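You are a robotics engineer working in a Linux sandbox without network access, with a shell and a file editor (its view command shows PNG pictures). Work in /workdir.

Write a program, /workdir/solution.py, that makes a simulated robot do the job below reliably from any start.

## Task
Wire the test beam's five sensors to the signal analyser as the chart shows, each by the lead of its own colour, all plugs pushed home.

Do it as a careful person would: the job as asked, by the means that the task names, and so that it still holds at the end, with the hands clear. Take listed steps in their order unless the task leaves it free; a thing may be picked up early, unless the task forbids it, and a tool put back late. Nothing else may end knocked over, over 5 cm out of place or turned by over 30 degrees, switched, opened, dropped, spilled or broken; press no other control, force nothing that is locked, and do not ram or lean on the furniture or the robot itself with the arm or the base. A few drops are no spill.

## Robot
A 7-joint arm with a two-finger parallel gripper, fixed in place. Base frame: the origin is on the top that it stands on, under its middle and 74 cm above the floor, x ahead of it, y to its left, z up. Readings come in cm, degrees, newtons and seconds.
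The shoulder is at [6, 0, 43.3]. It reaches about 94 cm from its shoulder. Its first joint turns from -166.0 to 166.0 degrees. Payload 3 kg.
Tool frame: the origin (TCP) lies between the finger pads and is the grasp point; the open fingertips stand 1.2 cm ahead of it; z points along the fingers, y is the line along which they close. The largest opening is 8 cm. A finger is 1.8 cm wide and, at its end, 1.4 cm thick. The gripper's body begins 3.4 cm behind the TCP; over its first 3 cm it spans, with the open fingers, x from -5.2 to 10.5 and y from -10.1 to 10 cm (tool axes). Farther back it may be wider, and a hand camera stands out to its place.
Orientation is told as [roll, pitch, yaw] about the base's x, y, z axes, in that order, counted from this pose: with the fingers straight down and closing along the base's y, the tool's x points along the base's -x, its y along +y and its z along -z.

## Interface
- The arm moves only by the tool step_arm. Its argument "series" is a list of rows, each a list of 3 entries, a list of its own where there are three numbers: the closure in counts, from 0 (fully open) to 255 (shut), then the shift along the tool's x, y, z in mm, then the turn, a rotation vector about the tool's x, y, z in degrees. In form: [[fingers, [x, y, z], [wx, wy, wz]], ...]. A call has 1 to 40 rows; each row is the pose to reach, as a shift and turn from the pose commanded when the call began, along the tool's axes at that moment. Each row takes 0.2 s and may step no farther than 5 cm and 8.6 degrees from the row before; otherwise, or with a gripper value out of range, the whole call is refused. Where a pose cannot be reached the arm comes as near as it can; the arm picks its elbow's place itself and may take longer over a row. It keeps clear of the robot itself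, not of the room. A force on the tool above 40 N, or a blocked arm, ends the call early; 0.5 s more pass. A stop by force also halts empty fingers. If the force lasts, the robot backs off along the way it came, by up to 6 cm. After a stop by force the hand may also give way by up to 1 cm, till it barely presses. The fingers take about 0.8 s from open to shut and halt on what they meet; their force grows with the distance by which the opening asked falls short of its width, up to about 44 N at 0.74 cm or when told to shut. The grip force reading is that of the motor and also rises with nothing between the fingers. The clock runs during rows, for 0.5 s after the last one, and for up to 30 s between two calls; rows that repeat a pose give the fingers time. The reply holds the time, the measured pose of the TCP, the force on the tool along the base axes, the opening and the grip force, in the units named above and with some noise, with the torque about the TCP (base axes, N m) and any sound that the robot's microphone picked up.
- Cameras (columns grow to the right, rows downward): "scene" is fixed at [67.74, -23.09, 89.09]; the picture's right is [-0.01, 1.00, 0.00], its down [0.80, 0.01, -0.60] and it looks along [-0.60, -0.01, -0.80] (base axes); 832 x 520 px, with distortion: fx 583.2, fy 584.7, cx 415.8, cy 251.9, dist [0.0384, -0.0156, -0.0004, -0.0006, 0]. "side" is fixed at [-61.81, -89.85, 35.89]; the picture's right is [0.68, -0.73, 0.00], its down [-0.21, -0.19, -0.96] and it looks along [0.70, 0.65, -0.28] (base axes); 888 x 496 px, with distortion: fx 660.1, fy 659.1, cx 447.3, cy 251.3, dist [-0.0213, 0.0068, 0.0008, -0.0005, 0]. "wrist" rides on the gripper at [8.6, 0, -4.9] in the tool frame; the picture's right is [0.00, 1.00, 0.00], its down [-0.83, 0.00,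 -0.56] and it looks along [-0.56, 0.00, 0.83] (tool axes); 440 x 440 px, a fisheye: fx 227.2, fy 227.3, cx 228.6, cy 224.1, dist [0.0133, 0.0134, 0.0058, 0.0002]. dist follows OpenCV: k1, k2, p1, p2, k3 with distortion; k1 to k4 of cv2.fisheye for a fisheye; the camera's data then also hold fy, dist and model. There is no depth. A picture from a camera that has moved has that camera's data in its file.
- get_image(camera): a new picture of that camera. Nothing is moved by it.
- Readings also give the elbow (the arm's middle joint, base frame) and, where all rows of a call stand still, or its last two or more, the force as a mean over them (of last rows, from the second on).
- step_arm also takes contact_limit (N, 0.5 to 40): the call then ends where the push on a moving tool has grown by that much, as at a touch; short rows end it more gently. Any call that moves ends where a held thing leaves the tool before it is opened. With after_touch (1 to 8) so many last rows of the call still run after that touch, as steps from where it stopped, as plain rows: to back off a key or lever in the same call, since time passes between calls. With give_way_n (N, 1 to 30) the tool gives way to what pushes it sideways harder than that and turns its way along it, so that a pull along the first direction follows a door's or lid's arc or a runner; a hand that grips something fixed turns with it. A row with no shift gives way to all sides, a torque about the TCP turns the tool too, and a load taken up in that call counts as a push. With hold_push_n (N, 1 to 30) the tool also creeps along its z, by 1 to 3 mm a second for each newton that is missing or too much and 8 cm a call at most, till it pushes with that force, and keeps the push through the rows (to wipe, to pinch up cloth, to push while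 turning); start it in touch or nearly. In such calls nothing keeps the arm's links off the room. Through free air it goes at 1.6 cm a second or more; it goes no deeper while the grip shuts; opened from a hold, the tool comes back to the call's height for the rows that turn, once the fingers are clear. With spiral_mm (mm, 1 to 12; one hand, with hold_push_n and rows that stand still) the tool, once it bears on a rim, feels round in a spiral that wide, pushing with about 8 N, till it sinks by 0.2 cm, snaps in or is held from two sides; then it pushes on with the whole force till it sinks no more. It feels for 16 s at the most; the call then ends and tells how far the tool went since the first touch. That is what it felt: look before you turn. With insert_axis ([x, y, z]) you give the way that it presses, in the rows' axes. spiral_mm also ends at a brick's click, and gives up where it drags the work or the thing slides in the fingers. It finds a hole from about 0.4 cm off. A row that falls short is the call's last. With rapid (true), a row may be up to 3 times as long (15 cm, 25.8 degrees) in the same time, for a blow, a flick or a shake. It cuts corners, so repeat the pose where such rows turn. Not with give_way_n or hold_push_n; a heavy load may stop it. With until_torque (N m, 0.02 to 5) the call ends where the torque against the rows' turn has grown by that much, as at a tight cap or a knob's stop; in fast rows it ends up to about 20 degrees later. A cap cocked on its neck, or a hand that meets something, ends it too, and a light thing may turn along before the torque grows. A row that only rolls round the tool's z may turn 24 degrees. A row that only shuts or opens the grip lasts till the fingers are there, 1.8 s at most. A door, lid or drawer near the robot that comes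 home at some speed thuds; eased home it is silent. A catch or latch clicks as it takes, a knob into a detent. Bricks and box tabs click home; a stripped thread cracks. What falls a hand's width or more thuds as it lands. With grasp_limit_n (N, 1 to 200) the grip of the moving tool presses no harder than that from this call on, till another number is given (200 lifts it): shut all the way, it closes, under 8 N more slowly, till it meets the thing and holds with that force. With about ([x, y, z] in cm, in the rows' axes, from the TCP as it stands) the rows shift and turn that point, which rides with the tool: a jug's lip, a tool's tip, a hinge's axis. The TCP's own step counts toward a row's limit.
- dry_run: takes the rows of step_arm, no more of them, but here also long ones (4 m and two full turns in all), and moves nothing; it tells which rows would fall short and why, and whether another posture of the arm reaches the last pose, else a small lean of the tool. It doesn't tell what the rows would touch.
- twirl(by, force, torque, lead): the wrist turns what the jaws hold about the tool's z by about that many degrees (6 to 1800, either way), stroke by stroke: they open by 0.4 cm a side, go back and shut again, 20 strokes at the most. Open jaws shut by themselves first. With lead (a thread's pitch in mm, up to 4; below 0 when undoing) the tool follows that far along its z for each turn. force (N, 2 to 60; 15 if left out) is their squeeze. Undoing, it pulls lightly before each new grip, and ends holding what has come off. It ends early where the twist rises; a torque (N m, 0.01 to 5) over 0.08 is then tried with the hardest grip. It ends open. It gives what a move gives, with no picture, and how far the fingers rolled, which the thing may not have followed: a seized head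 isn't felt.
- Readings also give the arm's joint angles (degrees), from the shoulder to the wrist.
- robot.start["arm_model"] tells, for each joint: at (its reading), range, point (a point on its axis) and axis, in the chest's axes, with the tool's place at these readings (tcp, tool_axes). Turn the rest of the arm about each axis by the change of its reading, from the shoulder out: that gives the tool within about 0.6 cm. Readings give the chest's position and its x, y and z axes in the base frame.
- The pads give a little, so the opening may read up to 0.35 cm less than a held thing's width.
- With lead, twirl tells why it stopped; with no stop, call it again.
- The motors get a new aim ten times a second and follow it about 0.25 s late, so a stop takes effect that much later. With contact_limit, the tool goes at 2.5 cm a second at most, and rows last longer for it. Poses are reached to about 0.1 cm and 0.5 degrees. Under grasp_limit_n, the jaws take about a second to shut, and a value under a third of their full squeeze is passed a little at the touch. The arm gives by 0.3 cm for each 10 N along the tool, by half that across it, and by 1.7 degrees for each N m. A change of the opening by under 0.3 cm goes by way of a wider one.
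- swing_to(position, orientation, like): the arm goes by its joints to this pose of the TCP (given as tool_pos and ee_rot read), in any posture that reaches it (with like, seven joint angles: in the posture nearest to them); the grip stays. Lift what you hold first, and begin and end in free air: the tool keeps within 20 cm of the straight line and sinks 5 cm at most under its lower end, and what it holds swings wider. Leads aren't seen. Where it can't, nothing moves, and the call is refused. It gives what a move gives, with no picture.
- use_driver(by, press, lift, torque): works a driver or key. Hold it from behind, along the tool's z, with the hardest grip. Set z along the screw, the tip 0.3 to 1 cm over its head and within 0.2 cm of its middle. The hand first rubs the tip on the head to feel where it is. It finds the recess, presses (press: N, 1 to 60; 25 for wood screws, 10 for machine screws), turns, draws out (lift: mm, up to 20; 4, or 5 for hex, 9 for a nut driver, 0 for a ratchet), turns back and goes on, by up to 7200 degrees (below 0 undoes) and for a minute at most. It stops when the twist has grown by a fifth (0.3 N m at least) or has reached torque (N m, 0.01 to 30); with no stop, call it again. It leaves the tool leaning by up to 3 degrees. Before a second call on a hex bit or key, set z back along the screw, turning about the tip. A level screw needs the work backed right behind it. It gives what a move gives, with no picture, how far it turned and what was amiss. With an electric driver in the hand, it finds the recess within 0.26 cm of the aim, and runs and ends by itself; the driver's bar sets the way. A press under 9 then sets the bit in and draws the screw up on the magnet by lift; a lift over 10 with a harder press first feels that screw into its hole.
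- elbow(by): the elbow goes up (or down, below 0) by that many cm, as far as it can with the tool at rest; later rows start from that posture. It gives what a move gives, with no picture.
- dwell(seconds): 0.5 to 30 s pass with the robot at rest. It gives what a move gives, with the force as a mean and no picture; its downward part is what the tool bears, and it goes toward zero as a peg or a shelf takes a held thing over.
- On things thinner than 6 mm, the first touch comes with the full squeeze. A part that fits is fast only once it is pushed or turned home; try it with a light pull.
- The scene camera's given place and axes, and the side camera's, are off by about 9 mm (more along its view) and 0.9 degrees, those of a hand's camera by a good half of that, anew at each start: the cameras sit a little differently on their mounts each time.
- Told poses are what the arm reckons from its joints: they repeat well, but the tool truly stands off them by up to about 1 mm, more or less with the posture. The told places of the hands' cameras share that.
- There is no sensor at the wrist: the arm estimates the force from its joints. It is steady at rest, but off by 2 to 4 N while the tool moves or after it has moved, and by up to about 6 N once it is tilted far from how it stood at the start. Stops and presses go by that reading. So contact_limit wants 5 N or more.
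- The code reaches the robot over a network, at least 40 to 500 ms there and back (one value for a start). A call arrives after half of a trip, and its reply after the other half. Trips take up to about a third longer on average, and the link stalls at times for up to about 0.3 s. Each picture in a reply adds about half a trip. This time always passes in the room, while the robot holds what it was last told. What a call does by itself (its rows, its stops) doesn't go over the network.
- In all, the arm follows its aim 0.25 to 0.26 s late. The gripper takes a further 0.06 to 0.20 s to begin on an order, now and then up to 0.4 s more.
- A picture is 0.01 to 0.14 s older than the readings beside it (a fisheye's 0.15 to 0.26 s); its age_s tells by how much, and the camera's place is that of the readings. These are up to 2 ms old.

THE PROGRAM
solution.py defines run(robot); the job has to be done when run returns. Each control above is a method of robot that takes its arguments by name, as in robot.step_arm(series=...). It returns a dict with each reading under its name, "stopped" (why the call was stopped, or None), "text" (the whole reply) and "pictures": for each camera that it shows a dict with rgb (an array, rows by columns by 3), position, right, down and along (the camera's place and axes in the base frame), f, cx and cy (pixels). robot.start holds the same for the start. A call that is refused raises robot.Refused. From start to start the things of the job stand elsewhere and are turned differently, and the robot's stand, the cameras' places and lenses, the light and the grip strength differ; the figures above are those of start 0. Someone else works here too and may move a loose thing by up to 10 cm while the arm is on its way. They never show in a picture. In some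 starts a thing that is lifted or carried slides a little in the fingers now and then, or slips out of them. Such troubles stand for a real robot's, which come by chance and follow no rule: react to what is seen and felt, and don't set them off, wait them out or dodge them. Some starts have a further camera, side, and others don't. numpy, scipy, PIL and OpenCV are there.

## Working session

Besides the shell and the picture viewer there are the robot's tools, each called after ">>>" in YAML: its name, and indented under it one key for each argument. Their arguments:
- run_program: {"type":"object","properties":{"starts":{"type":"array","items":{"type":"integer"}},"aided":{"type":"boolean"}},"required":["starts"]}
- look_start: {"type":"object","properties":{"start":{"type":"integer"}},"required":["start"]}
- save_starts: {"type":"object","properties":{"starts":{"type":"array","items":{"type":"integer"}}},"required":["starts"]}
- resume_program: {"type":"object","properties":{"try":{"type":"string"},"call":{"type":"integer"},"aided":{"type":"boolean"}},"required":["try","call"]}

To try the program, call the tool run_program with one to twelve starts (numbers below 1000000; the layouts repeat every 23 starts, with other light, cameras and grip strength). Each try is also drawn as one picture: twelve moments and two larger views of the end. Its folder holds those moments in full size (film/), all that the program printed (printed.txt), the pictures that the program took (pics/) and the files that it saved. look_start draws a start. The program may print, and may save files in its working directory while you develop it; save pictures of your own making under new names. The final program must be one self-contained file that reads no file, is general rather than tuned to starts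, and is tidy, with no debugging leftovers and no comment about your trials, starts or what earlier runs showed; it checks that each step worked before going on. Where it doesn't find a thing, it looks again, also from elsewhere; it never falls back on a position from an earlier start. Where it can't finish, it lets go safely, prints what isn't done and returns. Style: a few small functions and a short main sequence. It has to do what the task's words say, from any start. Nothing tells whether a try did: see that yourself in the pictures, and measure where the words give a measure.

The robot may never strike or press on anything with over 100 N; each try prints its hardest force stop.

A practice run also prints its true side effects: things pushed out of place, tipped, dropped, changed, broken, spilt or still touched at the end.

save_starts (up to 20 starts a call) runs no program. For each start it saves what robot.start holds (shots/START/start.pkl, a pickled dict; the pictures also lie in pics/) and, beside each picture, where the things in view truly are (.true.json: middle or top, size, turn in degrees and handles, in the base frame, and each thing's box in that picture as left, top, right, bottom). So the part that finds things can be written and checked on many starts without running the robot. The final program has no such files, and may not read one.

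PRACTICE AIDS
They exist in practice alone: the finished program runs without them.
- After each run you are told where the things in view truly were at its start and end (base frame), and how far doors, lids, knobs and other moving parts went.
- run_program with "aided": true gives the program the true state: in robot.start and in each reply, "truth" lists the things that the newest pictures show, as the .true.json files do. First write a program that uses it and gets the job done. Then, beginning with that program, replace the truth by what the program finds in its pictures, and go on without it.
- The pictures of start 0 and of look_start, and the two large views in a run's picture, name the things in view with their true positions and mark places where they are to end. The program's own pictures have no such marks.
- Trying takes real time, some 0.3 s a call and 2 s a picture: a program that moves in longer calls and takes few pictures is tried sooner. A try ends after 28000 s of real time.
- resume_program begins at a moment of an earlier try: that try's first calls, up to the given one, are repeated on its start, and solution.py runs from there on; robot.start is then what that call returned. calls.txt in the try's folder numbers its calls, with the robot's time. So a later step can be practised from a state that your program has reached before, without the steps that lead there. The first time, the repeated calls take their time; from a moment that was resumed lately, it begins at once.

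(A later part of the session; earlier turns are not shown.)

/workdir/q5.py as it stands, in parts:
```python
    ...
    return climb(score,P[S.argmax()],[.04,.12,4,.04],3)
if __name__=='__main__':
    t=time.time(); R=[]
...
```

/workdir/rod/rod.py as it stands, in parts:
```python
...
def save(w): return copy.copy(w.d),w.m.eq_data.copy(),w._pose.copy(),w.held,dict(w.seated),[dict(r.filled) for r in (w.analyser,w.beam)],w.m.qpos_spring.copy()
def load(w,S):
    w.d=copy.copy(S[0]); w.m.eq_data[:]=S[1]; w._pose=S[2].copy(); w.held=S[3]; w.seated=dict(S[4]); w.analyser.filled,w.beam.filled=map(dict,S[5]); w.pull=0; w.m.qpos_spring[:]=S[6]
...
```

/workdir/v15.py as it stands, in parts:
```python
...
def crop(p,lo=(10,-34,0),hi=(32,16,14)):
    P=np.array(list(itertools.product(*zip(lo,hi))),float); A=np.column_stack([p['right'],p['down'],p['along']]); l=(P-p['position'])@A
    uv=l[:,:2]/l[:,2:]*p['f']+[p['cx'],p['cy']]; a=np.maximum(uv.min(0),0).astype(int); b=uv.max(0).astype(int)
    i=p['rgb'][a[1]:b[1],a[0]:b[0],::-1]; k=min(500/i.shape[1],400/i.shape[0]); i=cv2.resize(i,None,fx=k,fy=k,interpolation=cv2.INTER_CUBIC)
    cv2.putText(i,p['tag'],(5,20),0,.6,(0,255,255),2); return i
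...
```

>>> run_program:
  starts: [2058,2059,2060,2061,2062,2063,2064,2065,2066,2067,2068,2069]

```text
start 2058: the program ran to its end; ended at 799 s after 282 calls; force stops 0; side effects: none; picture: runs/039_start2058/film.png
truly, at the start (base frame, cm): red lead middle [-7.4, -35.2, 0.3]; red plug middle [-8.9, -22.3, 0.7], turned 178.0 degrees; red plug middle [-4.9, -22.4, 0.7], turned -2.0 degrees; yellow lead middle [9.3, -66.0, 0.3]; yellow plug middle [-3.6, -67.9, 0.7], turned -90.0 degrees; yellow plug middle [-3.6, -63.9, 0.7], turned 90.0 degrees; green lead middle [-0.1, -36.9, 0.3]; green plug middle [-2.0, -23.9, 0.7], turned 180.0 degrees; green plug middle [1.9, -23.9, 0.7], turned 0.0 degrees; blue lead middle [18.1, -59.6, 0.3]; blue plug middle [5.0, -60.4, 0.7], turned -95.0 degrees; blue plug middle [5.4, -56.5, 0.7], turned 85.0 degrees; white lead middle [7.1, -36.4, 0.3]; white plug middle [5.0, -23.4, 0.7], turned 179.0 degrees; white plug middle [8.9, -23.5, 0.7], turned 0.0 degrees
truly, at the end (base frame, cm): red lead middle [21.8, -10.3, 7.4]; red plug middle [23.0, -25.0, 6.5], turned 166.0 degrees; red plug middle [22.5, 8.0, 6.9], turned 71.0 degrees; yellow lead middle [22.2, -15.2, 8.5]; yellow plug middle [23.0, -29.0, 6.6], turned 157.0 degrees; yellow plug middle [22.5, 3.2, 6.9], turned 124.0 degrees; green lead middle [24.9, -13.3, 6.2]; green plug middle [23.0, -21.0, 6.5], turned 177.0 degrees; green plug middle [22.5, -1.6, 6.9], turned 70.0 degrees; blue lead middle [23.8, -25.3, 8.4]; blue plug middle [23.0, -41.0, 6.5], turned 169.0 degrees; blue plug middle [22.5, -6.4, 6.9], turned 154.0 degrees; white lead middle [25.0, -25.3, 7.1]; white plug middle [23.0, -33.0, 6.5], turned 165.0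 degrees; white plug middle [22.5, -11.2, 6.9], turned 63.0 degrees; signal analyser middle [23.0, -31.0, 2.6], turned -90.0 degrees
truly, parts that move: desk lamp switch slides from 0 (shut) to 2 (open) mm: -0 at the start, -0 to -0 on the way, -0 at the end
A step did not work: the white plug was hemmed in.
All five sensors are wired.

start 2059: the program ran to its end; ended at 749 s after 269 calls; force stops 0; side effects: none; picture: runs/039_start2059/film.png
truly, at the start (base frame, cm): red lead middle [-7.1, -31.8, 0.3]; red plug middle [-8.8, -18.9, 0.7], turned 180.0 degrees; red plug middle [-4.8, -18.9, 0.7], turned 0.0 degrees; yellow lead middle [9.3, -60.9, 0.3]; yellow plug middle [-3.6, -62.9, 0.7], turned -90.0 degrees; yellow plug middle [-3.6, -58.9, 0.7], turned 90.0 degrees; green lead middle [0.0, -31.9, 0.3]; green plug middle [-2.0, -18.9, 0.7], turned 180.0 degrees; green plug middle [1.9, -18.9, 0.7], turned 0.0 degrees; blue lead middle [11.5, -51.8, 0.3]; blue plug middle [-1.0, -55.1, 0.7], turned -84.0 degrees; blue plug middle [-1.5, -51.2, 0.7], turned 96.0 degrees; white lead middle [7.1, -31.8, 0.3]; white plug middle [4.8, -18.9, 0.7], turned 180.0 degrees; white plug middle [8.8, -18.9, 0.7], turned 0.0 degrees
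truly, at the end (base frame, cm): red lead middle [21.8, -5.0, 7.2]; red plug middle [22.7, -19.3, 6.6], turned -178.0 degrees; red plug middle [22.5, 13.0, 6.9], turned 75.0 degrees; yellow lead middle [22.0, -9.7, 8.0]; yellow plug middle [22.4, -23.3, 6.5], turned 133.0 degrees; yellow plug middle [22.5, 8.2, 6.9], turned 104.0 degrees; green lead middle [24.8, -7.8, 5.9]; green plug middle [23.0, -15.3, 6.5], turned 164.0 degrees; green plug middle [22.5, 3.4, 6.9], turned 161.0 degrees; blue lead middle [23.4, -20.3, 7.9]; blue plug middle [21.6, -35.3, 6.5], turned -179.0 degrees; blue plug middle [22.5, -1.4, 6.9], turned 135.0 degrees; white lead middle [17.1, -16.9, 7.9]; white plug middle [22.2, -27.3, 6.5], turned 157.0 degrees; white plug middle [22.4, -6.2, 7.0], turned 166.0 degrees; signal analyser middle [22.3, -25.3, 2.6], turned -94.0 degrees
truly, parts that move: desk lamp switch slides from 0 (shut) to 2 (open) mm: -0 at the start, -0 to -0 on the way, -0 at the end
All five sensors are wired.

start 2060: the program ran to its end; ended at 981 s after 400 calls; force stops 1, the hardest at 40 N; side effects: hk yellow lead is still touched; picture: runs/039_start2060/film.png
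truly, at the start (base frame, cm): red lead middle [-7.1, -31.8, 0.3]; red plug middle [-8.8, -18.9, 0.7], turned 180.0 degrees; red plug middle [-4.8, -18.9, 0.7], turned 0.0 degrees; yellow lead middle [9.3, -60.9, 0.3]; yellow plug middle [-3.6, -62.9, 0.7], turned -90.0 degrees; yellow plug middle [-3.6, -58.9, 0.7], turned 90.0 degrees; green lead middle [0.0, -31.9, 0.3]; green plug middle [-2.0, -18.9, 0.7], turned 180.0 degrees; green plug middle [1.9, -18.9, 0.7], turned 0.0 degrees; blue lead middle [14.6, -50.4, 0.3]; blue plug middle [2.5, -55.2, 0.7], turned -77.0 degrees; blue plug middle [1.7, -51.3, 0.7], turned 103.0 degrees; white lead middle [7.1, -31.8, 0.3]; white plug middle [4.8, -18.9, 0.7], turned 180.0 degrees; white plug middle [8.8, -18.9, 0.7], turned 0.0 degrees; signal analyser middle [22.2, -24.3, 2.6], turned -88.0 degrees
truly, at the end (base frame, cm): red lead middle [21.4, -4.6, 7.1]; red plug middle [22.0, -18.3, 6.5], turned 169.0 degrees; red plug middle [22.5, 13.0, 6.9], turned 65.0 degrees; yellow lead middle [19.5, -6.7, 9.2]; yellow plug middle [22.1, -22.3, 6.5], turned 159.0 degrees; yellow plug middle [22.5, 8.2, 6.9], turned 31.0 degrees; green lead middle [24.2, -7.3, 5.9]; green plug middle [21.9, -14.3, 6.5], turned 168.0 degrees; green plug middle [22.5, 3.4, 6.9], turned 156.0 degrees; blue lead middle [23.8, -20.1, 8.0]; blue plug middle [22.5, -34.3, 6.5], turned 166.0 degrees; blue plug middle [22.5, -1.4, 6.9], turned 159.0 degrees; white lead middle [24.3, -20.5, 7.3]; white plug middle [22.2, -26.3, 6.5], turned 172.0 degrees; white plug middle [22.5, -6.2, 6.9], turned 168.0 degrees; signal analyser middle [22.2, -24.3, 2.6], turned -88.0 degrees
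truly, parts that move: desk lamp switch slides from 0 (shut) to 2 (open) mm: -0 at the start, -0 to -0 on the way, -0 at the end
A step did not work: the yellow plug is not where it was.
A step did not work: the blue plug was hemmed in.
A step did not work: the blue plug was hemmed in.
All five sensors are wired.

start 2061: the program ran to its end; ended at 786 s after 306 calls; force stops 0; side effects: none; picture: runs/039_start2061/film.png
truly, at the start (base frame, cm): red lead middle [-7.1, -31.8, 0.3]; red plug middle [-8.8, -18.9, 0.7], turned 180.0 degrees; red plug middle [-4.8, -18.9, 0.7], turned 0.0 degrees; yellow lead middle [9.4, -61.4, 0.3]; yellow plug middle [-3.5, -63.2, 0.7], turned -91.0 degrees; yellow plug middle [-3.4, -59.2, 0.7], turned 89.0 degrees; green lead middle [0.0, -31.9, 0.3]; green plug middle [-2.0, -18.9, 0.7], turned 180.0 degrees; green plug middle [1.9, -18.9, 0.7], turned 0.0 degrees; blue lead middle [15.3, -48.3, 0.3]; blue plug middle [4.1, -55.0, 0.7], turned -68.0 degrees; blue plug middle [2.6, -51.3, 0.7], turned 112.0 degrees; white lead middle [7.1, -31.8, 0.3]; white plug middle [4.8, -18.9, 0.7], turned 180.0 degrees; white plug middle [8.8, -18.9, 0.7], turned 0.0 degrees
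truly, at the end (base frame, cm): red lead middle [22.0, -5.6, 7.8]; red plug middle [23.0, -20.0, 6.5], turned 168.0 degrees; red plug middle [22.5, 13.0, 6.9], turned 120.0 degrees; yellow lead middle [22.3, -9.6, 7.3]; yellow plug middle [23.0, -24.0, 6.5], turned 168.0 degrees; yellow plug middle [22.5, 8.2, 6.9], turned 88.0 degrees; green lead middle [24.5, -8.0, 6.2]; green plug middle [23.0, -16.0, 6.5], turned 179.0 degrees; green plug middle [22.5, 3.4, 6.9], turned 134.0 degrees; blue lead middle [23.3, -20.2, 9.0]; blue plug middle [23.0, -36.0, 6.5], turned 165.0 degrees; blue plug middle [22.6, -1.4, 7.0], turned 76.0 degrees; white lead middle [24.7, -20.2, 7.1]; white plug middle [23.0, -28.0, 6.5], turned 171.0 degrees; white plug middle [22.5, -6.2, 6.9], turned 55.0 degrees; signal analyser middle [23.0, -26.0, 2.6], turned -90.0 degrees
truly, parts that move: desk lamp switch slides from 0 (shut) to 2 (open) mm: -0 at the start, -0 to -0 on the way, -0 at the end
A step did not work: the red plug was hemmed in.
A step did not work: the white plug was hemmed in.
All five sensors are wired.

start 2062: the program ran to its end; ended at 757 s after 268 calls; force stops 0; side effects: none; picture: runs/039_start2062/film.png
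truly, at the start (base frame, cm): red lead middle [-7.3, -31.5, 0.3]; red plug middle [-8.9, -18.5, 0.7], turned 179.0 degrees; red plug middle [-4.9, -18.6, 0.7], turned -1.0 degrees; yellow lead middle [9.3, -61.2, 0.4]; yellow plug middle [-3.6, -62.7, 0.7], turned -90.0 degrees; yellow plug middle [-3.6, -58.7, 0.7], turned -90.0 degrees; green lead middle [-0.1, -31.9, 0.3]; green plug middle [-2.0, -18.9, 0.7], turned 180.0 degrees; green plug middle [2.0, -18.9, 0.7], turned 0.0 degrees; blue lead middle [17.2, -57.9, 0.3]; blue plug middle [4.4, -55.5, 0.7], turned -110.0 degrees; blue plug middle [5.7, -51.9, 0.7], turned 70.0 degrees; white lead middle [7.1, -31.8, 0.3]; white plug middle [4.8, -18.9, 0.7], turned 180.0 degrees; white plug middle [8.8, -18.9, 0.7], turned 0.0 degrees; signal analyser middle [22.5, -24.8, 2.6], turned -101.0 degrees
truly, at the end (base frame, cm): red lead middle [22.1, -4.9, 7.4]; red plug middle [23.6, -18.9, 6.5], turned 155.0 degrees; red plug middle [22.5, 13.0, 6.9], turned 70.0 degrees; yellow lead middle [22.5, -10.1, 9.2]; yellow plug middle [22.9, -22.9, 6.5], turned 143.0 degrees; yellow plug middle [22.5, 8.2, 6.9], turned 152.0 degrees; green lead middle [25.4, -8.2, 6.4]; green plug middle [24.3, -15.0, 6.6], turned 167.0 degrees; green plug middle [22.5, 3.4, 6.9], turned 74.0 degrees; blue lead middle [21.6, -20.2, 9.6]; blue plug middle [20.6, -34.7, 6.5], turned 162.0 degrees; blue plug middle [22.5, -1.4, 6.9], turned 145.0 degrees; white lead middle [23.1, -20.8, 8.4]; white plug middle [22.1, -26.8, 6.5], turned 157.0 degrees; white plug middle [22.5, -6.2, 6.9], turned 136.0 degrees; signal analyser middle [22.5, -24.8, 2.6], turned -101.0 degrees
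truly, parts that move: desk lamp switch slides from 0 (shut) to 2 (open) mm: -0 at the start, -0 to -0 on the way, -0 at the end
All five sensors are wired.

start 2063: the program ran to its end; ended at 823 s after 300 calls; force stops 0; side effects: none; picture: runs/039_start2063/film.png
truly, at the start (base frame, cm): red lead middle [-7.1, -31.8, 0.3]; red plug middle [-8.8, -18.9, 0.7], turned 180.0 degrees; red plug middle [-4.8, -18.9, 0.7], turned 0.0 degrees; yellow lead middle [19.3, -60.7, 0.3]; yellow plug middle [6.5, -63.3, 0.7], turned -88.0 degrees; yellow plug middle [6.3, -59.3, 0.7], turned 93.0 degrees; green lead middle [0.0, -31.9, 0.3]; green plug middle [-2.0, -18.9, 0.7], turned 180.0 degrees; green plug middle [1.9, -18.9, 0.7], turned 0.0 degrees; blue lead middle [9.7, -51.2, 0.3]; blue plug middle [-2.7, -55.2, 0.7], turned -81.0 degrees; blue plug middle [-3.3, -51.3, 0.7], turned 100.0 degrees; white lead middle [7.1, -31.8, 0.3]; white plug middle [4.8, -18.9, 0.7], turned 180.0 degrees; white plug middle [8.8, -18.9, 0.7], turned 0.0 degrees; signal analyser middle [23.0, -26.0, 2.6], turned -90.0 degrees
truly, at the end (base frame, cm): red lead middle [21.9, -5.3, 7.4]; red plug middle [23.0, -20.0, 6.6], turned 168.0 degrees; red plug middle [22.5, 13.0, 6.9], turned 80.0 degrees; yellow lead middle [22.3, -10.2, 8.1]; yellow plug middle [23.0, -24.0, 6.5], turned 164.0 degrees; yellow plug middle [22.5, 8.2, 6.9], turned 150.0 degrees; green lead middle [24.6, -8.1, 5.9]; green plug middle [23.0, -16.0, 6.5], turned 169.0 degrees; green plug middle [22.5, 3.4, 6.9], turned 147.0 degrees; blue lead middle [23.7, -20.3, 8.6]; blue plug middle [23.0, -36.0, 6.5], turned 168.0 degrees; blue plug middle [22.5, -1.4, 6.9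], turned 149.0 degrees; white lead middle [24.8, -20.4, 7.1]; white plug middle [23.0, -28.0, 6.5], turned 167.0 degrees; white plug middle [22.5, -6.2, 6.9], turned 85.0 degrees; signal analyser middle [23.0, -26.0, 2.6], turned -90.0 degrees
truly, parts that move: desk lamp switch slides from 0 (shut) to 2 (open) mm: -0 at the start, -0 to -0 on the way, -0 at the end
A step did not work: the white plug was hemmed in.
A step did not work: the blue plug was hemmed in.
All five sensors are wired.

start 2064: the program ran to its end; ended at 828 s after 306 calls; force stops 0; side effects: none; picture: runs/039_start2064/film.png
truly, at the start (base frame, cm): red lead middle [-6.6, -36.8, 0.4]; red plug middle [-8.8, -23.9, 0.7], turned 0.0 degrees; red plug middle [-4.8, -23.9, 0.7], turned 0.0 degrees; yellow lead middle [9.3, -66.3, 0.5]; yellow plug middle [-3.6, -67.7, 0.7], turned -90.0 degrees; yellow plug middle [-3.6, -63.7, 0.7], turned -90.0 degrees; green lead middle [-8.4, -29.4, 0.2]; green plug middle [-3.9, -17.1, 0.7], turned -28.0 degrees; green plug middle [-0.5, -18.9, 0.7], turned -28.0 degrees; blue lead middle [18.8, -64.8, 0.3]; blue plug middle [6.6, -60.0, 0.7], turned -120.0 degrees; blue plug middle [8.6, -56.7, 0.7], turned 60.0 degrees; white lead middle [6.6, -37.8, 0.3]; white plug middle [4.7, -24.9, 0.7], turned 180.0 degrees; white plug middle [8.6, -24.9, 0.7], turned 0.0 degrees; signal analyser middle [22.1, -31.2, 2.6], turned -93.0 degrees
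truly, at the end (base frame, cm): red lead middle [23.8, -10.7, 7.3]; red plug middle [22.5, 8.0, 6.9], turned -30.0 degrees; red plug middle [22.4, -25.2, 6.5], turned 170.0 degrees; yellow lead middle [22.1, -14.9, 7.6]; yellow plug middle [22.2, -29.2, 6.5], turned 152.0 degrees; yellow plug middle [22.5, 3.2, 6.9], turned 92.0 degrees; green lead middle [24.4, -13.0, 5.6]; green plug middle [22.6, -21.2, 6.6], turned -168.0 degrees; green plug middle [22.5, -1.6, 6.9], turned 151.0 degrees; blue lead middle [18.3, -24.0, 10.3]; blue plug middle [22.5, -6.4, 6.9], turned -30.0 degrees; blue plug middle [21.5, -41.2, 6.5], turned 156.0 degrees; white lead middle [23.9, -25.3, 7.1]; white plug middle [22.0, -33.2, 6.5], turned 167.0 degrees; white plug middle [22.5, -11.2, 6.9], turned 48.0 degrees; signal analyser middle [22.1, -31.2, 2.6], turned -93.0 degrees
truly, parts that move: desk lamp switch slides from 0 (shut) to 2 (open) mm: -0 at the start, -0 to -0 on the way, -0 at the end
A step did not work: the white plug was hemmed in.
A step did not work: the blue plug was hemmed in.
All five sensors are wired.

start 2065: the program ran to its end; ended at 761 s after 293 calls; force stops 0; side effects: none; picture: runs/039_start2065/film.png
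truly, at the start (base frame, cm): red lead middle [-7.1, -31.8, 0.3]; red plug middle [-8.8, -18.9, 0.7], turned 180.0 degrees; red plug middle [-4.8, -18.9, 0.7], turned 0.0 degrees; yellow lead middle [16.3, -65.3, 0.3]; yellow plug middle [3.6, -62.4, 0.7], turned -112.0 degrees; yellow plug middle [5.1, -58.7, 0.7], turned 69.0 degrees; green lead middle [0.0, -31.9, 0.3]; green plug middle [-2.0, -18.9, 0.7], turned 180.0 degrees; green plug middle [1.9, -18.9, 0.7], turned 0.0 degrees; blue lead middle [10.0, -55.9, 0.3]; blue plug middle [-3.0, -56.3, 0.7], turned -98.0 degrees; blue plug middle [-2.5, -52.4, 0.7], turned 83.0 degrees; white lead middle [7.1, -31.8, 0.3]; white plug middle [4.8, -18.9, 0.7], turned 180.0 degrees; white plug middle [8.8, -18.9, 0.7], turned 0.0 degrees; signal analyser middle [23.1, -25.3, 2.6], turned -69.0 degrees
truly, at the end (base frame, cm): red lead middle [20.9, -4.9, 7.1]; red plug middle [21.0, -19.7, 6.5], turned 178.0 degrees; red plug middle [22.5, 13.0, 6.9], turned 70.0 degrees; yellow lead middle [21.6, -9.4, 7.5]; yellow plug middle [22.4, -23.4, 6.5], turned -179.0 degrees; yellow plug middle [22.5, 8.2, 6.9], turned 74.0 degrees; green lead middle [23.2, -8.9, 6.3]; green plug middle [19.5, -16.0, 6.5], turned 168.0 degrees; green plug middle [22.5, 3.4, 6.9], turned 80.0 degrees; blue lead middle [25.5, -19.7, 8.2]; blue plug middle [26.8, -34.6, 6.5], turned 175.0 degrees; blue plug middle [22.4, -1.4, 7.0], turned 74.0 degrees; white lead middle [25.6, -19.4, 6.9]; white plug middle [23.9, -27.2, 6.5], turned 172.0 degrees; white plug middle [22.5, -6.2, 6.9], turned 59.0 degrees; signal analyser middle [23.1, -25.3, 2.6], turned -69.0 degrees
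truly, parts that move: desk lamp switch slides from 0 (shut) to 2 (open) mm: -0 at the start, -0 to -0 on the way, -0 at the end
A step did not work: the blue plug was hemmed in.
All five sensors are wired.

start 2066: the program ran to its end; ended at 767 s after 293 calls; force stops 0; side effects: none; picture: runs/039_start2066/film.png
truly, at the start (base frame, cm): red lead middle [-7.1, -31.8, 0.3]; red plug middle [-8.8, -18.9, 0.7], turned 180.0 degrees; red plug middle [-4.8, -18.9, 0.7], turned 0.0 degrees; yellow lead middle [9.3, -61.0, 0.3]; yellow plug middle [-3.6, -62.9, 0.7], turned -90.0 degrees; yellow plug middle [-3.6, -58.9, 0.7], turned 90.0 degrees; green lead middle [0.1, -31.9, 0.3]; green plug middle [-2.0, -18.9, 0.7], turned 180.0 degrees; green plug middle [2.0, -18.9, 0.7], turned 0.0 degrees; blue lead middle [10.0, -53.5, 0.3]; blue plug middle [-2.9, -55.4, 0.7], turned -91.0 degrees; blue plug middle [-2.8, -51.4, 0.7], turned 89.0 degrees; white lead middle [7.2, -33.8, 0.3]; white plug middle [5.0, -20.9, 0.7], turned -180.0 degrees; white plug middle [8.9, -20.8, 0.7], turned 1.0 degrees; signal analyser middle [22.3, -25.2, 2.6], turned -93.0 degrees
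truly, at the end (base frame, cm): red lead middle [21.8, -5.4, 7.7]; red plug middle [22.6, -19.2, 6.5], turned 163.0 degrees; red plug middle [22.5, 13.0, 6.9], turned 151.0 degrees; yellow lead middle [22.0, -9.4, 7.3]; yellow plug middle [22.4, -23.2, 6.5], turned 165.0 degrees; yellow plug middle [22.6, 8.2, 7.0], turned 109.0 degrees; green lead middle [24.8, -7.9, 6.0]; green plug middle [22.7, -15.2, 6.5], turned 167.0 degrees; green plug middle [22.6, 3.4, 7.0], turned 167.0 degrees; blue lead middle [23.9, -20.1, 8.2]; blue plug middle [22.5, -1.4, 6.9], turned -100.0 degrees; blue plug middle [21.8, -35.2, 6.5], turned 164.0 degrees; white lead middle [24.4, -20.8, 7.3]; white plug middle [22.2, -27.2, 6.5], turned 164.0 degrees; white plug middle [22.5, -6.2, 6.9], turned 153.0 degrees; signal analyser middle [22.3, -25.2, 2.6], turned -93.0 degrees
truly, parts that move: desk lamp switch slides from 0 (shut) to 2 (open) mm: -0 at the start, -0 to -0 on the way, -0 at the end
A step did not work: the white plug was hemmed in.
All five sensors are wired.

start 2067: the program ran to its end; ended at 759 s after 269 calls; force stops 0; side effects: none; picture: runs/039_start2067/film.png
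truly, at the start (base frame, cm): red lead middle [-7.1, -31.8, 0.3]; red plug middle [-8.8, -18.9, 0.7], turned 180.0 degrees; red plug middle [-4.8, -18.9, 0.7], turned 0.0 degrees; yellow lead middle [15.5, -56.1, 0.3]; yellow plug middle [4.3, -62.8, 0.7], turned -68.0 degrees; yellow plug middle [2.9, -59.2, 0.7], turned 112.0 degrees; green lead middle [0.0, -31.9, 0.3]; green plug middle [-2.0, -18.9, 0.7], turned 180.0 degrees; green plug middle [1.9, -18.9, 0.7], turned 0.0 degrees; blue lead middle [9.4, -53.6, 0.4]; blue plug middle [-3.4, -56.1, 0.7], turned 91.0 degrees; blue plug middle [-3.5, -52.1, 0.7], turned 91.0 degrees; white lead middle [7.1, -31.8, 0.3]; white plug middle [4.8, -18.9, 0.7], turned 180.0 degrees; white plug middle [8.8, -18.9, 0.7], turned 0.0 degrees; signal analyser middle [22.7, -26.2, 2.6], turned -81.0 degrees
truly, at the end (base frame, cm): red lead middle [21.7, -5.9, 7.0]; red plug middle [21.8, -20.3, 6.5], turned 170.0 degrees; red plug middle [22.5, 12.9, 7.0], turned 158.0 degrees; yellow lead middle [21.8, -9.8, 7.5]; yellow plug middle [22.4, -24.2, 6.5], turned 177.0 degrees; yellow plug middle [22.5, 8.2, 7.0], turned 145.0 degrees; green lead middle [23.7, -8.3, 5.7]; green plug middle [21.2, -16.3, 6.5], turned -175.0 degrees; green plug middle [22.5, 3.4, 6.9], turned 156.0 degrees; blue lead middle [23.7, -20.2, 8.7]; blue plug middle [24.2, -36.1, 6.5], turned 171.0 degrees; blue plug middle [22.5, -1.4, 6.9], turned 62.0 degrees; white lead middle [24.5, -20.2, 7.0]; white plug middle [22.9, -28.2, 6.6], turned 158.0 degrees; white plug middle [22.5, -6.2, 6.9], turned 60.0 degrees; signal analyser middle [22.7, -26.2, 2.6], turned -81.0 degrees
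truly, parts that move: desk lamp switch slides from 0 (shut) to 2 (open) mm: -0 at the start, -0 to -0 on the way, -0 at the end
All five sensors are wired.

start 2068: the program ran to its end; ended at 1025 s after 410 calls; force stops 0; side effects: none; picture: runs/039_start2068/film.png
truly, at the start (base frame, cm): red lead middle [-7.1, -31.8, 0.3]; red plug middle [-8.8, -18.9, 0.7], turned 180.0 degrees; red plug middle [-4.8, -18.9, 0.7], turned 0.0 degrees; yellow lead middle [9.3, -61.2, 0.5]; yellow plug middle [-3.6, -62.9, 0.7], turned -90.0 degrees; yellow plug middle [-3.6, -58.8, 0.7], turned -90.0 degrees; green lead middle [0.0, -31.9, 0.3]; green plug middle [-2.0, -18.9, 0.7], turned 180.0 degrees; green plug middle [1.9, -18.9, 0.7], turned 0.0 degrees; blue lead middle [17.1, -59.6, 0.3]; blue plug middle [4.6, -55.8, 0.7], turned -116.0 degrees; blue plug middle [6.3, -52.2, 0.7], turned 64.0 degrees; white lead middle [7.1, -31.8, 0.3]; white plug middle [4.8, -18.9, 0.7], turned 180.0 degrees; white plug middle [8.8, -18.9, 0.7], turned 0.0 degrees; signal analyser middle [23.5, -26.7, 2.6], turned -81.0 degrees
truly, at the end (base frame, cm): red lead middle [21.9, -5.8, 7.5]; red plug middle [22.5, -20.8, 6.5], turned 177.0 degrees; red plug middle [22.5, 13.0, 6.9], turned 147.0 degrees; yellow lead middle [22.1, -9.6, 7.4]; yellow plug middle [23.2, -24.7, 6.5], turned 173.0 degrees; yellow plug middle [22.5, 8.2, 6.9], turned 88.0 degrees; green lead middle [24.1, -8.5, 5.8]; green plug middle [21.9, -16.8, 6.5], turned 177.0 degrees; green plug middle [22.5, 3.4, 6.9], turned 164.0 degrees; blue lead middle [22.0, -19.4, 9.5]; blue plug middle [22.6, -1.4, 6.9], turned -119.0 degrees; blue plug middle [24.9, -36.6,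 6.6], turned 180.0 degrees; white lead middle [25.3, -20.3, 7.0]; white plug middle [23.8, -28.8, 6.6], turned 170.0 degrees; white plug middle [22.5, -6.2, 6.9], turned 59.0 degrees; signal analyser middle [23.5, -26.7, 2.6], turned -81.0 degrees
truly, parts that move: desk lamp switch slides from 0 (shut) to 2 (open) mm: -0 at the start, -0 to -0 on the way, -0 at the end
A step did not work: the green plug is not held well.
A step did not work: stopped in row 8: the held thing left the tool; the commanded pose is now the measured one.
A step did not work: a plug did not go into its socket.
A step did not work: the blue plug is not held well.
A step did not work: a plug did not go into its socket.
All five sensors are wired.

start 2069: the program ran to its end; ended at 755 s after 288 calls; force stops 0; side effects: none; picture: runs/039_start2069/film.png
truly, at the start (base frame, cm): red lead middle [-7.1, -31.8, 0.3]; red plug middle [-8.8, -18.9, 0.7], turned 180.0 degrees; red plug middle [-4.8, -18.9, 0.7], turned 0.0 degrees; yellow lead middle [9.3, -60.9, 0.3]; yellow plug middle [-3.6, -62.9, 0.7], turned -90.0 degrees; yellow plug middle [-3.6, -58.9, 0.7], turned 90.0 degrees; green lead middle [0.0, -31.9, 0.3]; green plug middle [-2.0, -18.9, 0.7], turned 180.0 degrees; green plug middle [2.0, -18.9, 0.7], turned 0.0 degrees; blue lead middle [15.2, -50.6, 0.3]; blue plug middle [3.7, -56.6, 0.7], turned -71.0 degrees; blue plug middle [2.4, -52.9, 0.7], turned 109.0 degrees; white lead middle [7.1, -29.8, 0.3]; white plug middle [5.0, -16.9, 0.7], turned 179.0 degrees; white plug middle [8.9, -16.9, 0.7], turned 0.0 degrees; signal analyser middle [23.3, -24.5, 2.6], turned -89.0 degrees
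truly, at the end (base frame, cm): red lead middle [21.7, -4.6, 7.1]; red plug middle [23.2, -18.5, 6.6], turned 176.0 degrees; red plug middle [22.4, 13.0, 7.0], turned 90.0 degrees; yellow lead middle [22.0, -9.0, 7.3]; yellow plug middle [23.2, -22.5, 6.6], turned 170.0 degrees; yellow plug middle [22.4, 8.2, 7.0], turned 88.0 degrees; green lead middle [24.7, -5.9, 5.6]; green plug middle [23.1, -14.5, 6.6], turned 171.0 degrees; green plug middle [22.4, 3.4, 7.0], turned 50.0 degrees; blue lead middle [23.7, -19.7, 8.7]; blue plug middle [23.5, -34.5, 6.6], turned 171.0 degrees; blue plug middle [22.5, -1.4, 6.9], turned 30.0 degrees; white lead middle [25.1, -19.4, 7.0]; white plug middle [23.3, -26.5, 6.6], turned 175.0 degrees; white plug middle [22.4, -6.2, 7.0], turned 59.0 degrees; signal analyser middle [23.3, -24.5, 2.6], turned -89.0 degrees
truly, parts that move: desk lamp switch slides from 0 (shut) to 2 (open) mm: -0 at the start, -0 to -0 on the way, -0 at the end
A step did not work: the white plug was hemmed in.
All five sensors are wired.
```

```bash
cd /workdir && cmp solution.py final_039.py && echo same; cat src/g_bench.py; ls runs/039_start2060 runs/039_start2060/film; ls runs/039_start2060/pics | grep png | tr '\n' ' '; echo; sed -n 295,400p runs/039_start2060/calls.txt | tr '\n' ';'
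```

```text
same


# ---------------------------------------------------------------- what is on the bench

CHART_VIEWS = [hand_pose([28, -26, 30], 195, -15), hand_pose([33, -21, 31], 185, -12),
               hand_pose([30, -35, 32], 205, -15)]
ROW_VIEWS = [hand_pose([26, -12, 20], 175, 35), hand_pose([26, -24, 22], 175, 30), hand_pose([28, 0, 22], 180, 35)]
TABLE_VIEWS = [hand_pose([10, -30, 24], 150, 25), hand_pose([22, -56, 22], 180, 15)]
# The front edge of the dark plate that the robot stands on
PLATE_PROFILE = np.r_[np.linspace([13.9, 0, 10], [14.7, 0, 10], 9), np.linspace([14.7, 0, 9.7], [14.7, 0, 7.7], 7)]
PLATE_EDGE = PLATE_PROFILE[:, None] + np.linspace([0, -12.4, 0], [0, 6, 0], 185)


def lead_on_plate(view):
    """The colour of a lead that the view shows before the plate's edge, or None."""
    rgb = view.sample(PLATE_EDGE)
    plate = np.percentile(rgb[:6], 82, (0, 1))
    lead = rgb[((rgb + 6) / (plate + 6)).max(2) > 1.6]
    if len(lead) < 15:
        return None
    return list(TINTS)[tint_gaps([np.median(tint(lead), 0) - tint(plate)]).argmin()]


class Bench:
    """The chart, the two rows of sockets and the table, as the hand camera shows them."""

    def __init__(self, arm):
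        self.arm = arm
        self.analyser, self.beam = Row(6, 4., 5.2, 1.3), Row(5, 4.8, 5.6, .7)
        self.rows = [self.analyser, self.beam]
        self.chart = self.channels = self.sensors = self.table = self.table_tint = self.held = self.on_plate = None
        self.sightings, self.missed = [], []

    def view_from(self, pose):
        """The view from the pose, or from as near it as the arm gets."""
        self.arm.glide(pose, ease=2)
        return self.arm.look()

    def boxes(self):
        return (OWN_STAND + [chart_box(self.chart)]
                + row_boxes(self.analyser, 12.5, 6) + row_boxes(self.beam, 15, 3, -2.7))

    def room_at(self, place):
        """How far a place on the table is from all that stands there."""
        return distance(np.array([[*place[:2], 1]]), self.boxes())[0]

    def note_sockets(self, view, within=1.9):
        for row in self.rows:
            for index in row.free():
                place = row.spot(view, index, within)
                if place is not None and np.linalg.norm(place - view.place) < 32:
                    self.sightings.append((view, row, index, view.pixels(place)))
        return calibrate(self.arm.mount, self.rows, self.sightings)

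    def find_rows(self, poses):
        for pose in poses:
            view = self.view_from(pose)
            if self.analyser.pose is None:
                self.analyser.pose = self.analyser.find(view, .12)
            if self.analyser.pose is not None:
                self.beam.pose = self.beam.find(view, .12, apart_from=self.analyser)
            if self.beam.pose is not None:
                return self.note_sockets(view)
        raise Trouble('the sockets were not found')

    def read_sensors(self, view):
        tops = [view.sample(level_grid(self.beam.socket(index), .65, 1.3)) for index in range(self.beam.count)]
        _, colours = linear_sum_assignment(tint_gaps([np.median(tint(top), (0, 1)) for top in tops]))
        self.sensors = {list(TINTS)[colour]: index for index, colour in enumerate(colours)}

    def read_chart(self):
        for pose in CHART_VIEWS:
            view = self.view_from(pose)
            self.chart, fit = find_chart(view)
            self.channels = read_chart(view, self.chart) if fit > .5 else None
            if self.channels:
                return self.note_sockets(view)
        raise Trouble('the chart could not be read')

    def survey(self, first_views):
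        """Finds the sockets, reads the chart and calibrates the camera on the sockets from several sides."""
        self.analyser.pose, self.beam.pose, self.arm.mount[:], self.sightings = None, None, 0, []
        self.arm.go_home()
        self.find_rows(first_views)
        analyser, beam = (row.pose[:3] * [1, 1, 0] for row in self.rows)
        view = self.view_from(hand_pose(beam + [4.5, 2, 15], 195, 40))
        self.note_sockets(view)
        self.read_sensors(view)
        self.note_sockets(self.view_from(hand_pose(analyser + [1, -2, 17], 140, 35)))
        self.read_chart()
        self.note_sockets(self.view_from(hand_pose(analyser + [-11, -7, 17], 90, 15)))
        misfit = self.note_sockets(self.view_from(hand_pose(analyser + [-7, -10, 20], 290, -30)))
        log('survey', self.arm.mount, self.analyser.pose, self.beam.pose, self.chart, self.channels, self.sensors, misfit)
        if misfit > 1:
            raise Trouble('the views of the sockets do not agree')

    def inspect(self):
        """Looks at both rows, strikes off the plugs that have come out, and notes a lead that touches the robot."""
        for row in self.rows:
            view = self.view_from(hand_pose(row.pose[:3] * [1, 1, 0] + [5, 0, 24], 180, 35))
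            row.follow(view)
            for index in list(row.filled):
                if row.spot(view, index, .6, EMPTY) is not None:
                    log('OUT', row.count, index)
                    del row.filled[index]
        self.on_plate = lead_on_plate(view)
        log('on plate', self.on_plate)

    def ends(self, colour):
        return (self.analyser, self.channels[colour]), (self.beam, self.sensors[colour])

    def seated(self, colour):
        """Whether the lead is in its channel, and whether it is in its sensor."""
        return [index in row.filled for row, index in self.ends(colour)]

    def table_views(self):
        """Views of the table from one place after another, as long as more are asked for."""
        self.arm.go_home()
        self.table = self.arm.look()
        self.table_tint = np.median(tint(self.table.sample(level_grid([3, -45, 0], (12, 22), .5))), (0, 1))
        self.analyser.follow(self.table)
        yield self.table
        yield from map(self.view_from, TABLE_VIEWS)

    def misses(self, plug):
        """How often the hand has gone for a plug at this place in vain."""
        return sum(np.linalg.norm(plug[:2] - other[:2]) < 1.5 for other in self.missed)

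    def loose_plugs(self, colour):
        """A view that shows plugs of this colour on the table, and their poses with their scores."""
        for view in self.table_views():
            found = PlugFinder(view, colour, self.table_tint).everywhere([6, -44], (20, 36))
            log('plugs', colour, [np.r_[pose, score] for pose, score in found])
            plugs = [(pose, score - .05 * self.misses(pose)) for pose, score in found
                     if score > .68 and view.pixels(np.r_[pose[:2], 0])[1] < 300 and self.room_at(pose) > 1]
            if plugs:
                least = sorted((score for _, score in plugs), reverse=True)[:2 - sum(self.seated(colour))][-1] - .03
                return view, [(pose, score) for pose, score in plugs if score > least]
        raise Trouble(f'no loose {colour} plug was found')

    def clutter(self, view, points, but=None):
        """How much of the loose leads, other than `but`, the view shows at a grid of points."""
        rgb = view.sample(points, blur(view.rgb, .7))
        loose = [colour for colour in TINTS if colour != but and not (but and all(self.seated(colour)))]
        likest = np.max([0 * rgb[..., 0]] + [likeness(tint(rgb) - self.table_tint, colour) for colour in loose], axis=0)
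        return ramp(likest, .25, .8) * ramp(rgb.max(2), 9, 18)

    def crowding(self, spot, but=None):
        """How much there lies round a place on the table."""
        points = level_grid(np.r_[spot[:2], .4], 6, .25)
        weights = np.exp(-((points[..., :2] - spot[:2]) ** 2).sum(2) / 18)
        return np.average(self.clutter(self.table, points, but), weights=weights)
runs/039_start2060:
calls.txt
film
film.png
pics
printed.txt
solution.py

runs/039_start2060/film:
00_0s.png
01_45s.png
02_88s.png
03_111s.png
04_158s.png
05_233s.png
06_327s.png
07_460s.png
08_636s.png
09_744s.png
10_880s.png
11_981s.png
000_scene.png 000_side.png 000_wrist.png 006_wrist.png 010_wrist.png 013_wrist.png 017_wrist.png 021_wrist.png 024_wrist.png 028_wrist.png 032_wrist.png 036_wrist.png 040_wrist.png 055_wrist.png 069_wrist.png 078_wrist.png 090_wrist.png 102_wrist.png 105_wrist.png 118_wrist.png 130_wrist.png 138_wrist.png 148_wrist.png 160_wrist.png 163_wrist.png 175_wrist.png 185_wrist.png 193_wrist.png 197_wrist.png 205_wrist.png 215_wrist.png 226_wrist.png 229_wrist.png 240_wrist.png 251_wrist.png 259_wrist.png 269_wrist.png 281_wrist.png 284_wrist.png 297_wrist.png 304_wrist.png 318_wrist.png 325_wrist.png 336_wrist.png 346_wrist.png 353_wrist.png 363_wrist.png 372_wrist.png 375_wrist.png 411_wrist.png 414_wrist.png 449_wrist.png 453_wrist.png 
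295 749.2 s step_arm;296 750.3 s dwell;297 750.5 s get_image;298 756.8 s step_arm;299 760.5 s step_arm;300 763.3 s step_arm;301 764.8 s step_arm;302 766.6 s step_arm;303 767.7 s dwell;304 767.8 s get_image;305 770.0 s step_arm;306 774.2 s step_arm;307 775.9 s step_arm;308 777.3 s step_arm;309 781.6 s step_arm;310 783.0 s elbow;311 789.6 s step_arm;312 790.7 s dwell;313 790.9 s get_image;314 793.2 s step_arm;315 797.0 s step_arm;316 799.7 s step_arm;317 801.1 s step_arm;318 802.6 s step_arm;319 807.4 s step_arm;320 812.7 s step_arm;321 813.8 s dwell;322 813.9 s get_image;323 816.9 s step_arm;324 818.0 s dwell;325 818.1 s get_image;326 822.6 s step_arm;327 825.6 s swing_to;328 830.6 s step_arm;329 835.5 s step_arm;330 839.3 s step_arm;331 840.7 s step_arm;332 842.6 s step_arm;333 844.4 s step_arm;334 846.3 s step_arm;335 848.1 s step_arm;336 849.7 s step_arm;337 851.6 s step_arm;338 853.0 s step_arm;339 854.8 s step_arm;340 856.3 s step_arm;341 858.1 s step_arm;342 859.5 s step_arm;343 861.4 s step_arm;344 863.0 s step_arm;345 864.9 s step_arm;346 866.3 s step_arm;347 868.1 s step_arm;348 869.8 s step_arm;349 871.6 s step_arm;350 873.6 s step_arm;351 875.1 s step_arm;352 876.7 s step_arm;353 878.3 s step_arm;354 879.8 s step_arm;355 881.2 s step_arm;356 886.9 s step_arm;357 892.5 s step_arm;358 893.6 s dwell;359 893.7 s get_image;360 896.7 s step_arm;361 897.8 s dwell;362 897.9 s get_image;363 902.1 s step_arm;364 905.0 s swing_to;365 910.1 s step_arm;366 914.9 s step_arm;367 918.8 s step_arm;368 920.2 s step_arm;369 921.8 s step_arm;370 923.6 s step_arm;371 925.1 s step_arm;372 926.9 s step_arm;373 928.4 s step_arm;374 930.2 s step_arm;375 932.0 s step_arm;376 933.9 s step_arm;377 935.5 s step_arm;378 937.4 s step_arm;379 938.8 s step_arm;380 940.6 s step_arm;381 942.3 s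 step_arm;382 944.1 s step_arm;383 945.5 s step_arm;384 947.4 s step_arm;385 948.8 s step_arm;386 950.6 s step_arm;387 952.1 s step_arm;388 953.5 s step_arm;389 955.1 s step_arm;390 956.7 s step_arm;391 958.1 s step_arm;392 959.5 s step_arm;393 965.4 s step_arm;394 971.0 s step_arm;395 972.1 s dwell;396 972.2 s get_image;397 975.2 s step_arm;398 976.3 s dwell;399 976.4 s get_image;400 980.6 s step_arm;
```

View /workdir/runs/039_start2060/film.png

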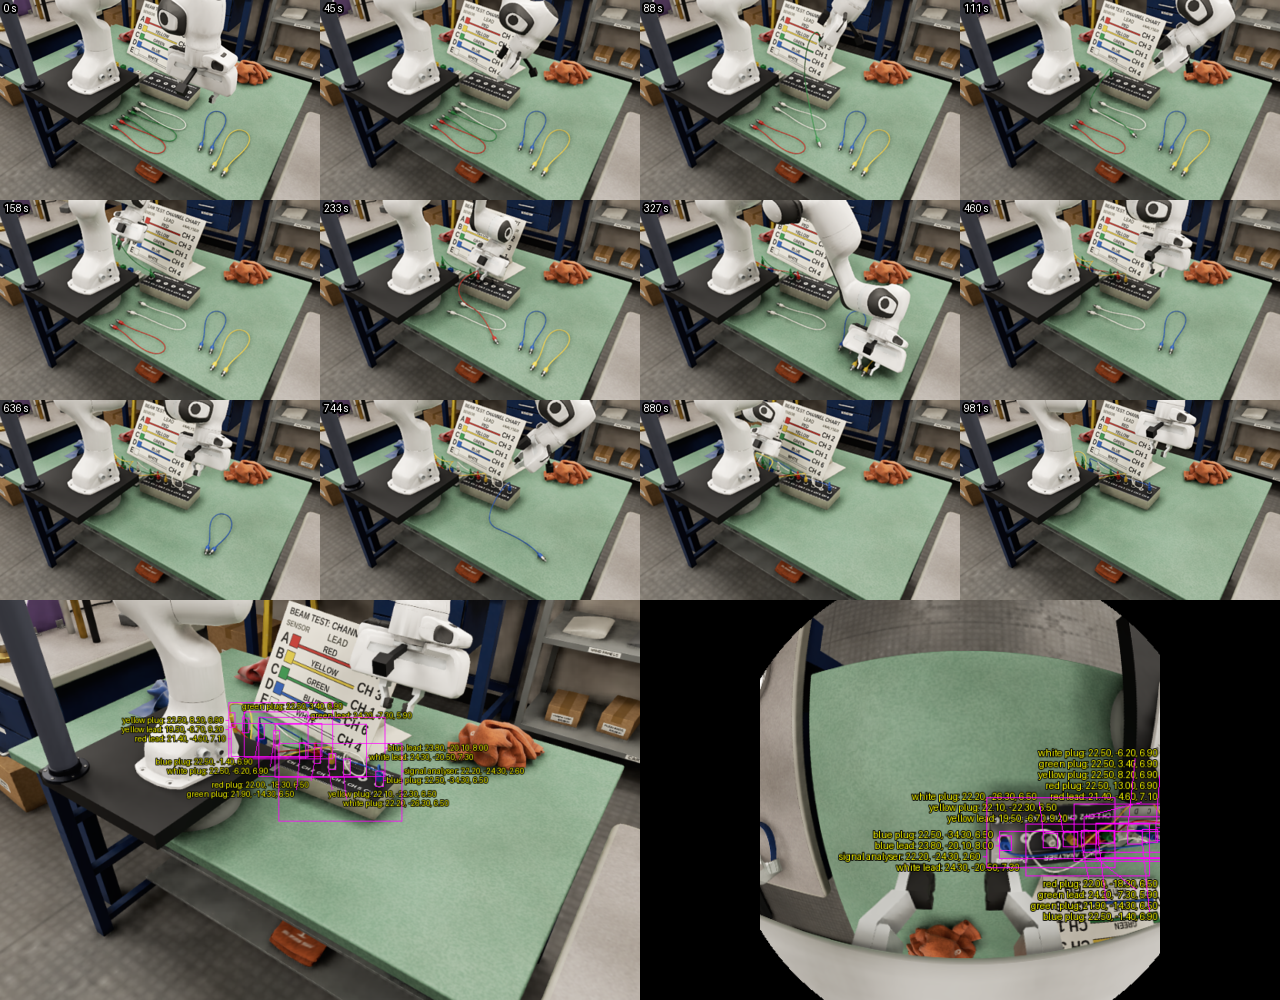

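```bash
cd /workdir && cat > v17.py <<'E'
import sys,json,numpy as np,cv2
from PIL import Image
import importlib.util
spec=importlib.util.spec_from_file_location('s','final_039.py'); S=importlib.util.module_from_spec(spec); spec.loader.exec_module(S)
def view(f):
    d=json.load(open(f.replace('.png','.json'))); d['rgb']=np.array(Image.open(f).convert('RGB')); return d
if __name__=='__main__':
    fs=sys.argv[1:]
    print(view(fs[0]).keys())
    W=Image.new('RGB',(660*3,660*((len(fs)+2)//3)))
    for i,f in enumerate(fs): W.paste(Image.open(f).crop((60,20,380,340)).resize((660,660),Image.LANCZOS),(660*(i%3),660*(i//3)))
    W.save('v/b.png')
E
python v17.py runs/039_start2060/pics/{375,414,453}_wrist.png; cat src/a_geo.py | sed -n 1,140p; cat src/f_room.py
```

```text
dict_keys(['position', 'right', 'down', 'along', 'f', 'cx', 'cy', 'fy', 'dist', 'model', 'age_s', 'rgb'])
"""Wires the test beam's five sensors to the signal analyser as the chart shows.

Lengths are in cm and in the base frame unless a comment says otherwise; angles are in degrees.
"""
import re
from contextlib import suppress
from itertools import combinations, product

import cv2
import numpy as np
from scipy.ndimage import maximum_filter
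from scipy.optimize import least_squares, linear_sum_assignment
from scipy.spatial.transform import Rotation

UP = np.array([0., 0., 1.])
FINGERS_DOWN = np.diag([-1., 1., -1.])


class Trouble(Exception):
    """A step did not work."""


# ---------------------------------------------------------------- geometry

def unit(v):
    v = np.asarray(v, float)
    return v / np.linalg.norm(v, axis=-1, keepdims=True)


def turn(vector):
    """The rotation matrix of a rotation vector."""
    return cv2.Rodrigues(np.radians(np.asarray(vector, float)))[0]


def turn_between(a, b):
    """The rotation vector, in the axes a, that leads to the axes b."""
    return Rotation.from_matrix(a.T @ b).as_rotvec(degrees=True)


def heading(azimuth, elevation=0.):
    a, e = np.radians([azimuth, elevation])
    return np.array([np.cos(a) * np.cos(e), np.sin(a) * np.cos(e), np.sin(e)])


def azimuth_of(v):
    return np.degrees(np.arctan2(v[1], v[0]))


def wrap(angle, middle=0.):
    return (angle - middle + 180) % 360 - 180 + middle


def hand_pose(place, azimuth, tilt, roll=0.):
    """The hand's camera side faces the azimuth and is raised by the tilt; it rolls about that heading."""
    return np.r_[place, azimuth, tilt, roll].astype(float)


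def hand_axes(pose):
    azimuth, tilt, roll = pose[3:]
    x, z = heading(azimuth, tilt), heading(azimuth, tilt - 90)
    return turn(heading(azimuth) * roll) @ np.column_stack([x, np.cross(z, x), z])


def shifted(pose, by):
    return pose + np.r_[by, 0, 0, 0]


def grid(*ranges):
    return np.stack(np.meshgrid(*ranges, indexing='ij'), -1)


# ---------------------------------------------------------------- pictures

class View:
    """A picture of the hand camera; `mount` is the shared correction of that camera's seat."""

    def __init__(self, picture, mount):
        self.rgb = np.asarray(picture['rgb'], np.float32)
        self.mount = mount
        self.focal = np.array([picture['f'], picture['fy']])
        self.middle = np.array([picture['cx'], picture['cy']])
        self.lens = np.r_[picture['dist'][3::-1], 1.]
        self.told_place = np.array(picture['position'], float)
        self.told_axes = np.column_stack([picture['right'], picture['down'], picture['along']])

    @property
    def place(self):
        return self.told_place + self.told_axes @ self.mount[:3]

    def pixels(self, points):
        local = (points - self.place) @ self.told_axes @ turn(self.mount[3:])
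        radius = np.hypot(local[..., 0], local[..., 1]) + 1e-9
        angle = np.arctan2(radius, local[..., 2])
        scale = angle * np.polyval(self.lens, angle ** 2) / radius
        return local[..., :2] * scale[..., None] * self.focal + self.middle

    def sample(self, points, image=None):
        """The picture's values (or those of an image derived from it) at a grid of points."""
        where = self.pixels(points).astype(np.float32)
        return cv2.remap(self.rgb if image is None else image, where, None, cv2.INTER_LINEAR)


def level_grid(middle, half, step):
    """Points of a level rectangle round `middle`."""
    x, y = (np.arange(-h, h + step / 2, step) for h in np.broadcast_to(half, 2))
    return grid(x, y, [0.])[:, :, 0] + middle


def blur(image, sigma):
    return cv2.GaussianBlur(image, (0, 0), sigma)


def correlate(image, kernel):
    return cv2.filter2D(image, -1, kernel.astype(np.float32), borderType=cv2.BORDER_REPLICATE)


def peaks(score, spacing, least):
    found = np.argwhere((score == maximum_filter(score, spacing)) & (score > least))
    return [tuple(index) for index in found]


def climb(score, start, span, rounds):
    """A narrowing grid search for the best pose; `score` rates an array of poses."""
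    best, offsets = np.asarray(start, float), grid(*[np.linspace(-1, 1, 5)] * len(start)).reshape(-1, len(start))
    for level in range(rounds):
        poses = best + offsets * span * .5 ** level
        scores = score(poses)
        best = poses[scores.argmax()]
    return best, scores.max()


def ramp(value, zero, one):
    return np.clip((value - zero) / (one - zero), 0, 1)


# ---------------------------------------------------------------- room for the hand

def hand_points():
    """Points on the hand's skin, in the tool frame: body, cable box, camera and flange."""
    body = [(x, y, z) for y in np.linspace(-10.2, 10.2, 13) for half, z in ((2, -3.4), (2.3, -6), (2.6, -9))
            for x in (-half, 0, half)]
    box = list(product((-5.2, -4), (-1.5, 0, 1.5), (-4.2, -6, -7.8)))
    camera = [(x, y, z) for y in (-1.2, 1.2) for x, z in ((9.4, -4.6), (10.6, -6.3), (7.4, -5.9), (8.6, -7.7), (5, -8))]
    flange = [4.5 * heading(angle) + z * UP for angle in range(0, 360, 30) for z in range(-26, -9, 4)]
    fingers = [(x, side * y, z) for x in (-1, 1) for side in (-1, 1) for y, z in ((3.9, -2.5), (3.2, -.6))]
    return np.array(body + box + camera + flange + fingers, float)


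HAND = hand_points()


def box(middle, half, yaw=0., lean=0.):
    return np.array(middle, float), np.array(half, float), turn([0, 0, yaw]) @ turn([0, -lean, 0])


def distance(points, boxes):
    """How far each point is from the nearest box; below 0 inside one."""
    gaps = np.array([np.abs((points - middle) @ axes) - half for middle, half, axes in boxes])
    return (np.linalg.norm(np.maximum(gaps, 0), axis=2) + np.minimum(gaps.max(2), 0)).min(0)


OWN_STAND = [box([-1.75, 3.4, 8.5], [16.75, 17.1, 1.5]), box([0, 0, 3.5], [9.5, 9.5, 3.5]),
             box([2, 0, 25], [11, 9, 15])]


def chart_box(pose):
    """The chart with its stand, and 1 cm to spare before it."""
    behind = heading(pose[2], CHART_LEAN - 90)
    middle = chart_points(pose, np.zeros(1), np.array([CHART_LENGTH / 2])).ravel() + 8 * behind
    return box(middle, [CHART_LENGTH / 2, CHART_HALF_WIDTH, 9], pose[2], CHART_LEAN)


def row_boxes(row, half_length, half_width, offset=0.):
    """The thing that carries a row of sockets, and the plugs in them."""
    x, y, _, yaw = row.pose
    middle = np.array([x, y, row.top / 2]) + offset * heading(yaw)
    plugs = [box(row.socket(index) + 2 * UP, [.7, .7, 2], yaw) for index in row.filled]
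    return [box(middle, [half_length, half_width, row.top / 2], yaw)] + plugs


def hand_clearance(pose, boxes):
    """The hand's least distance from the boxes; less than that where its body would touch the table."""
    points = pose[:3] + HAND @ hand_axes(pose).T
    return min(distance(points, boxes).min(), 10 * (points[:, 2].min() - .3))
```

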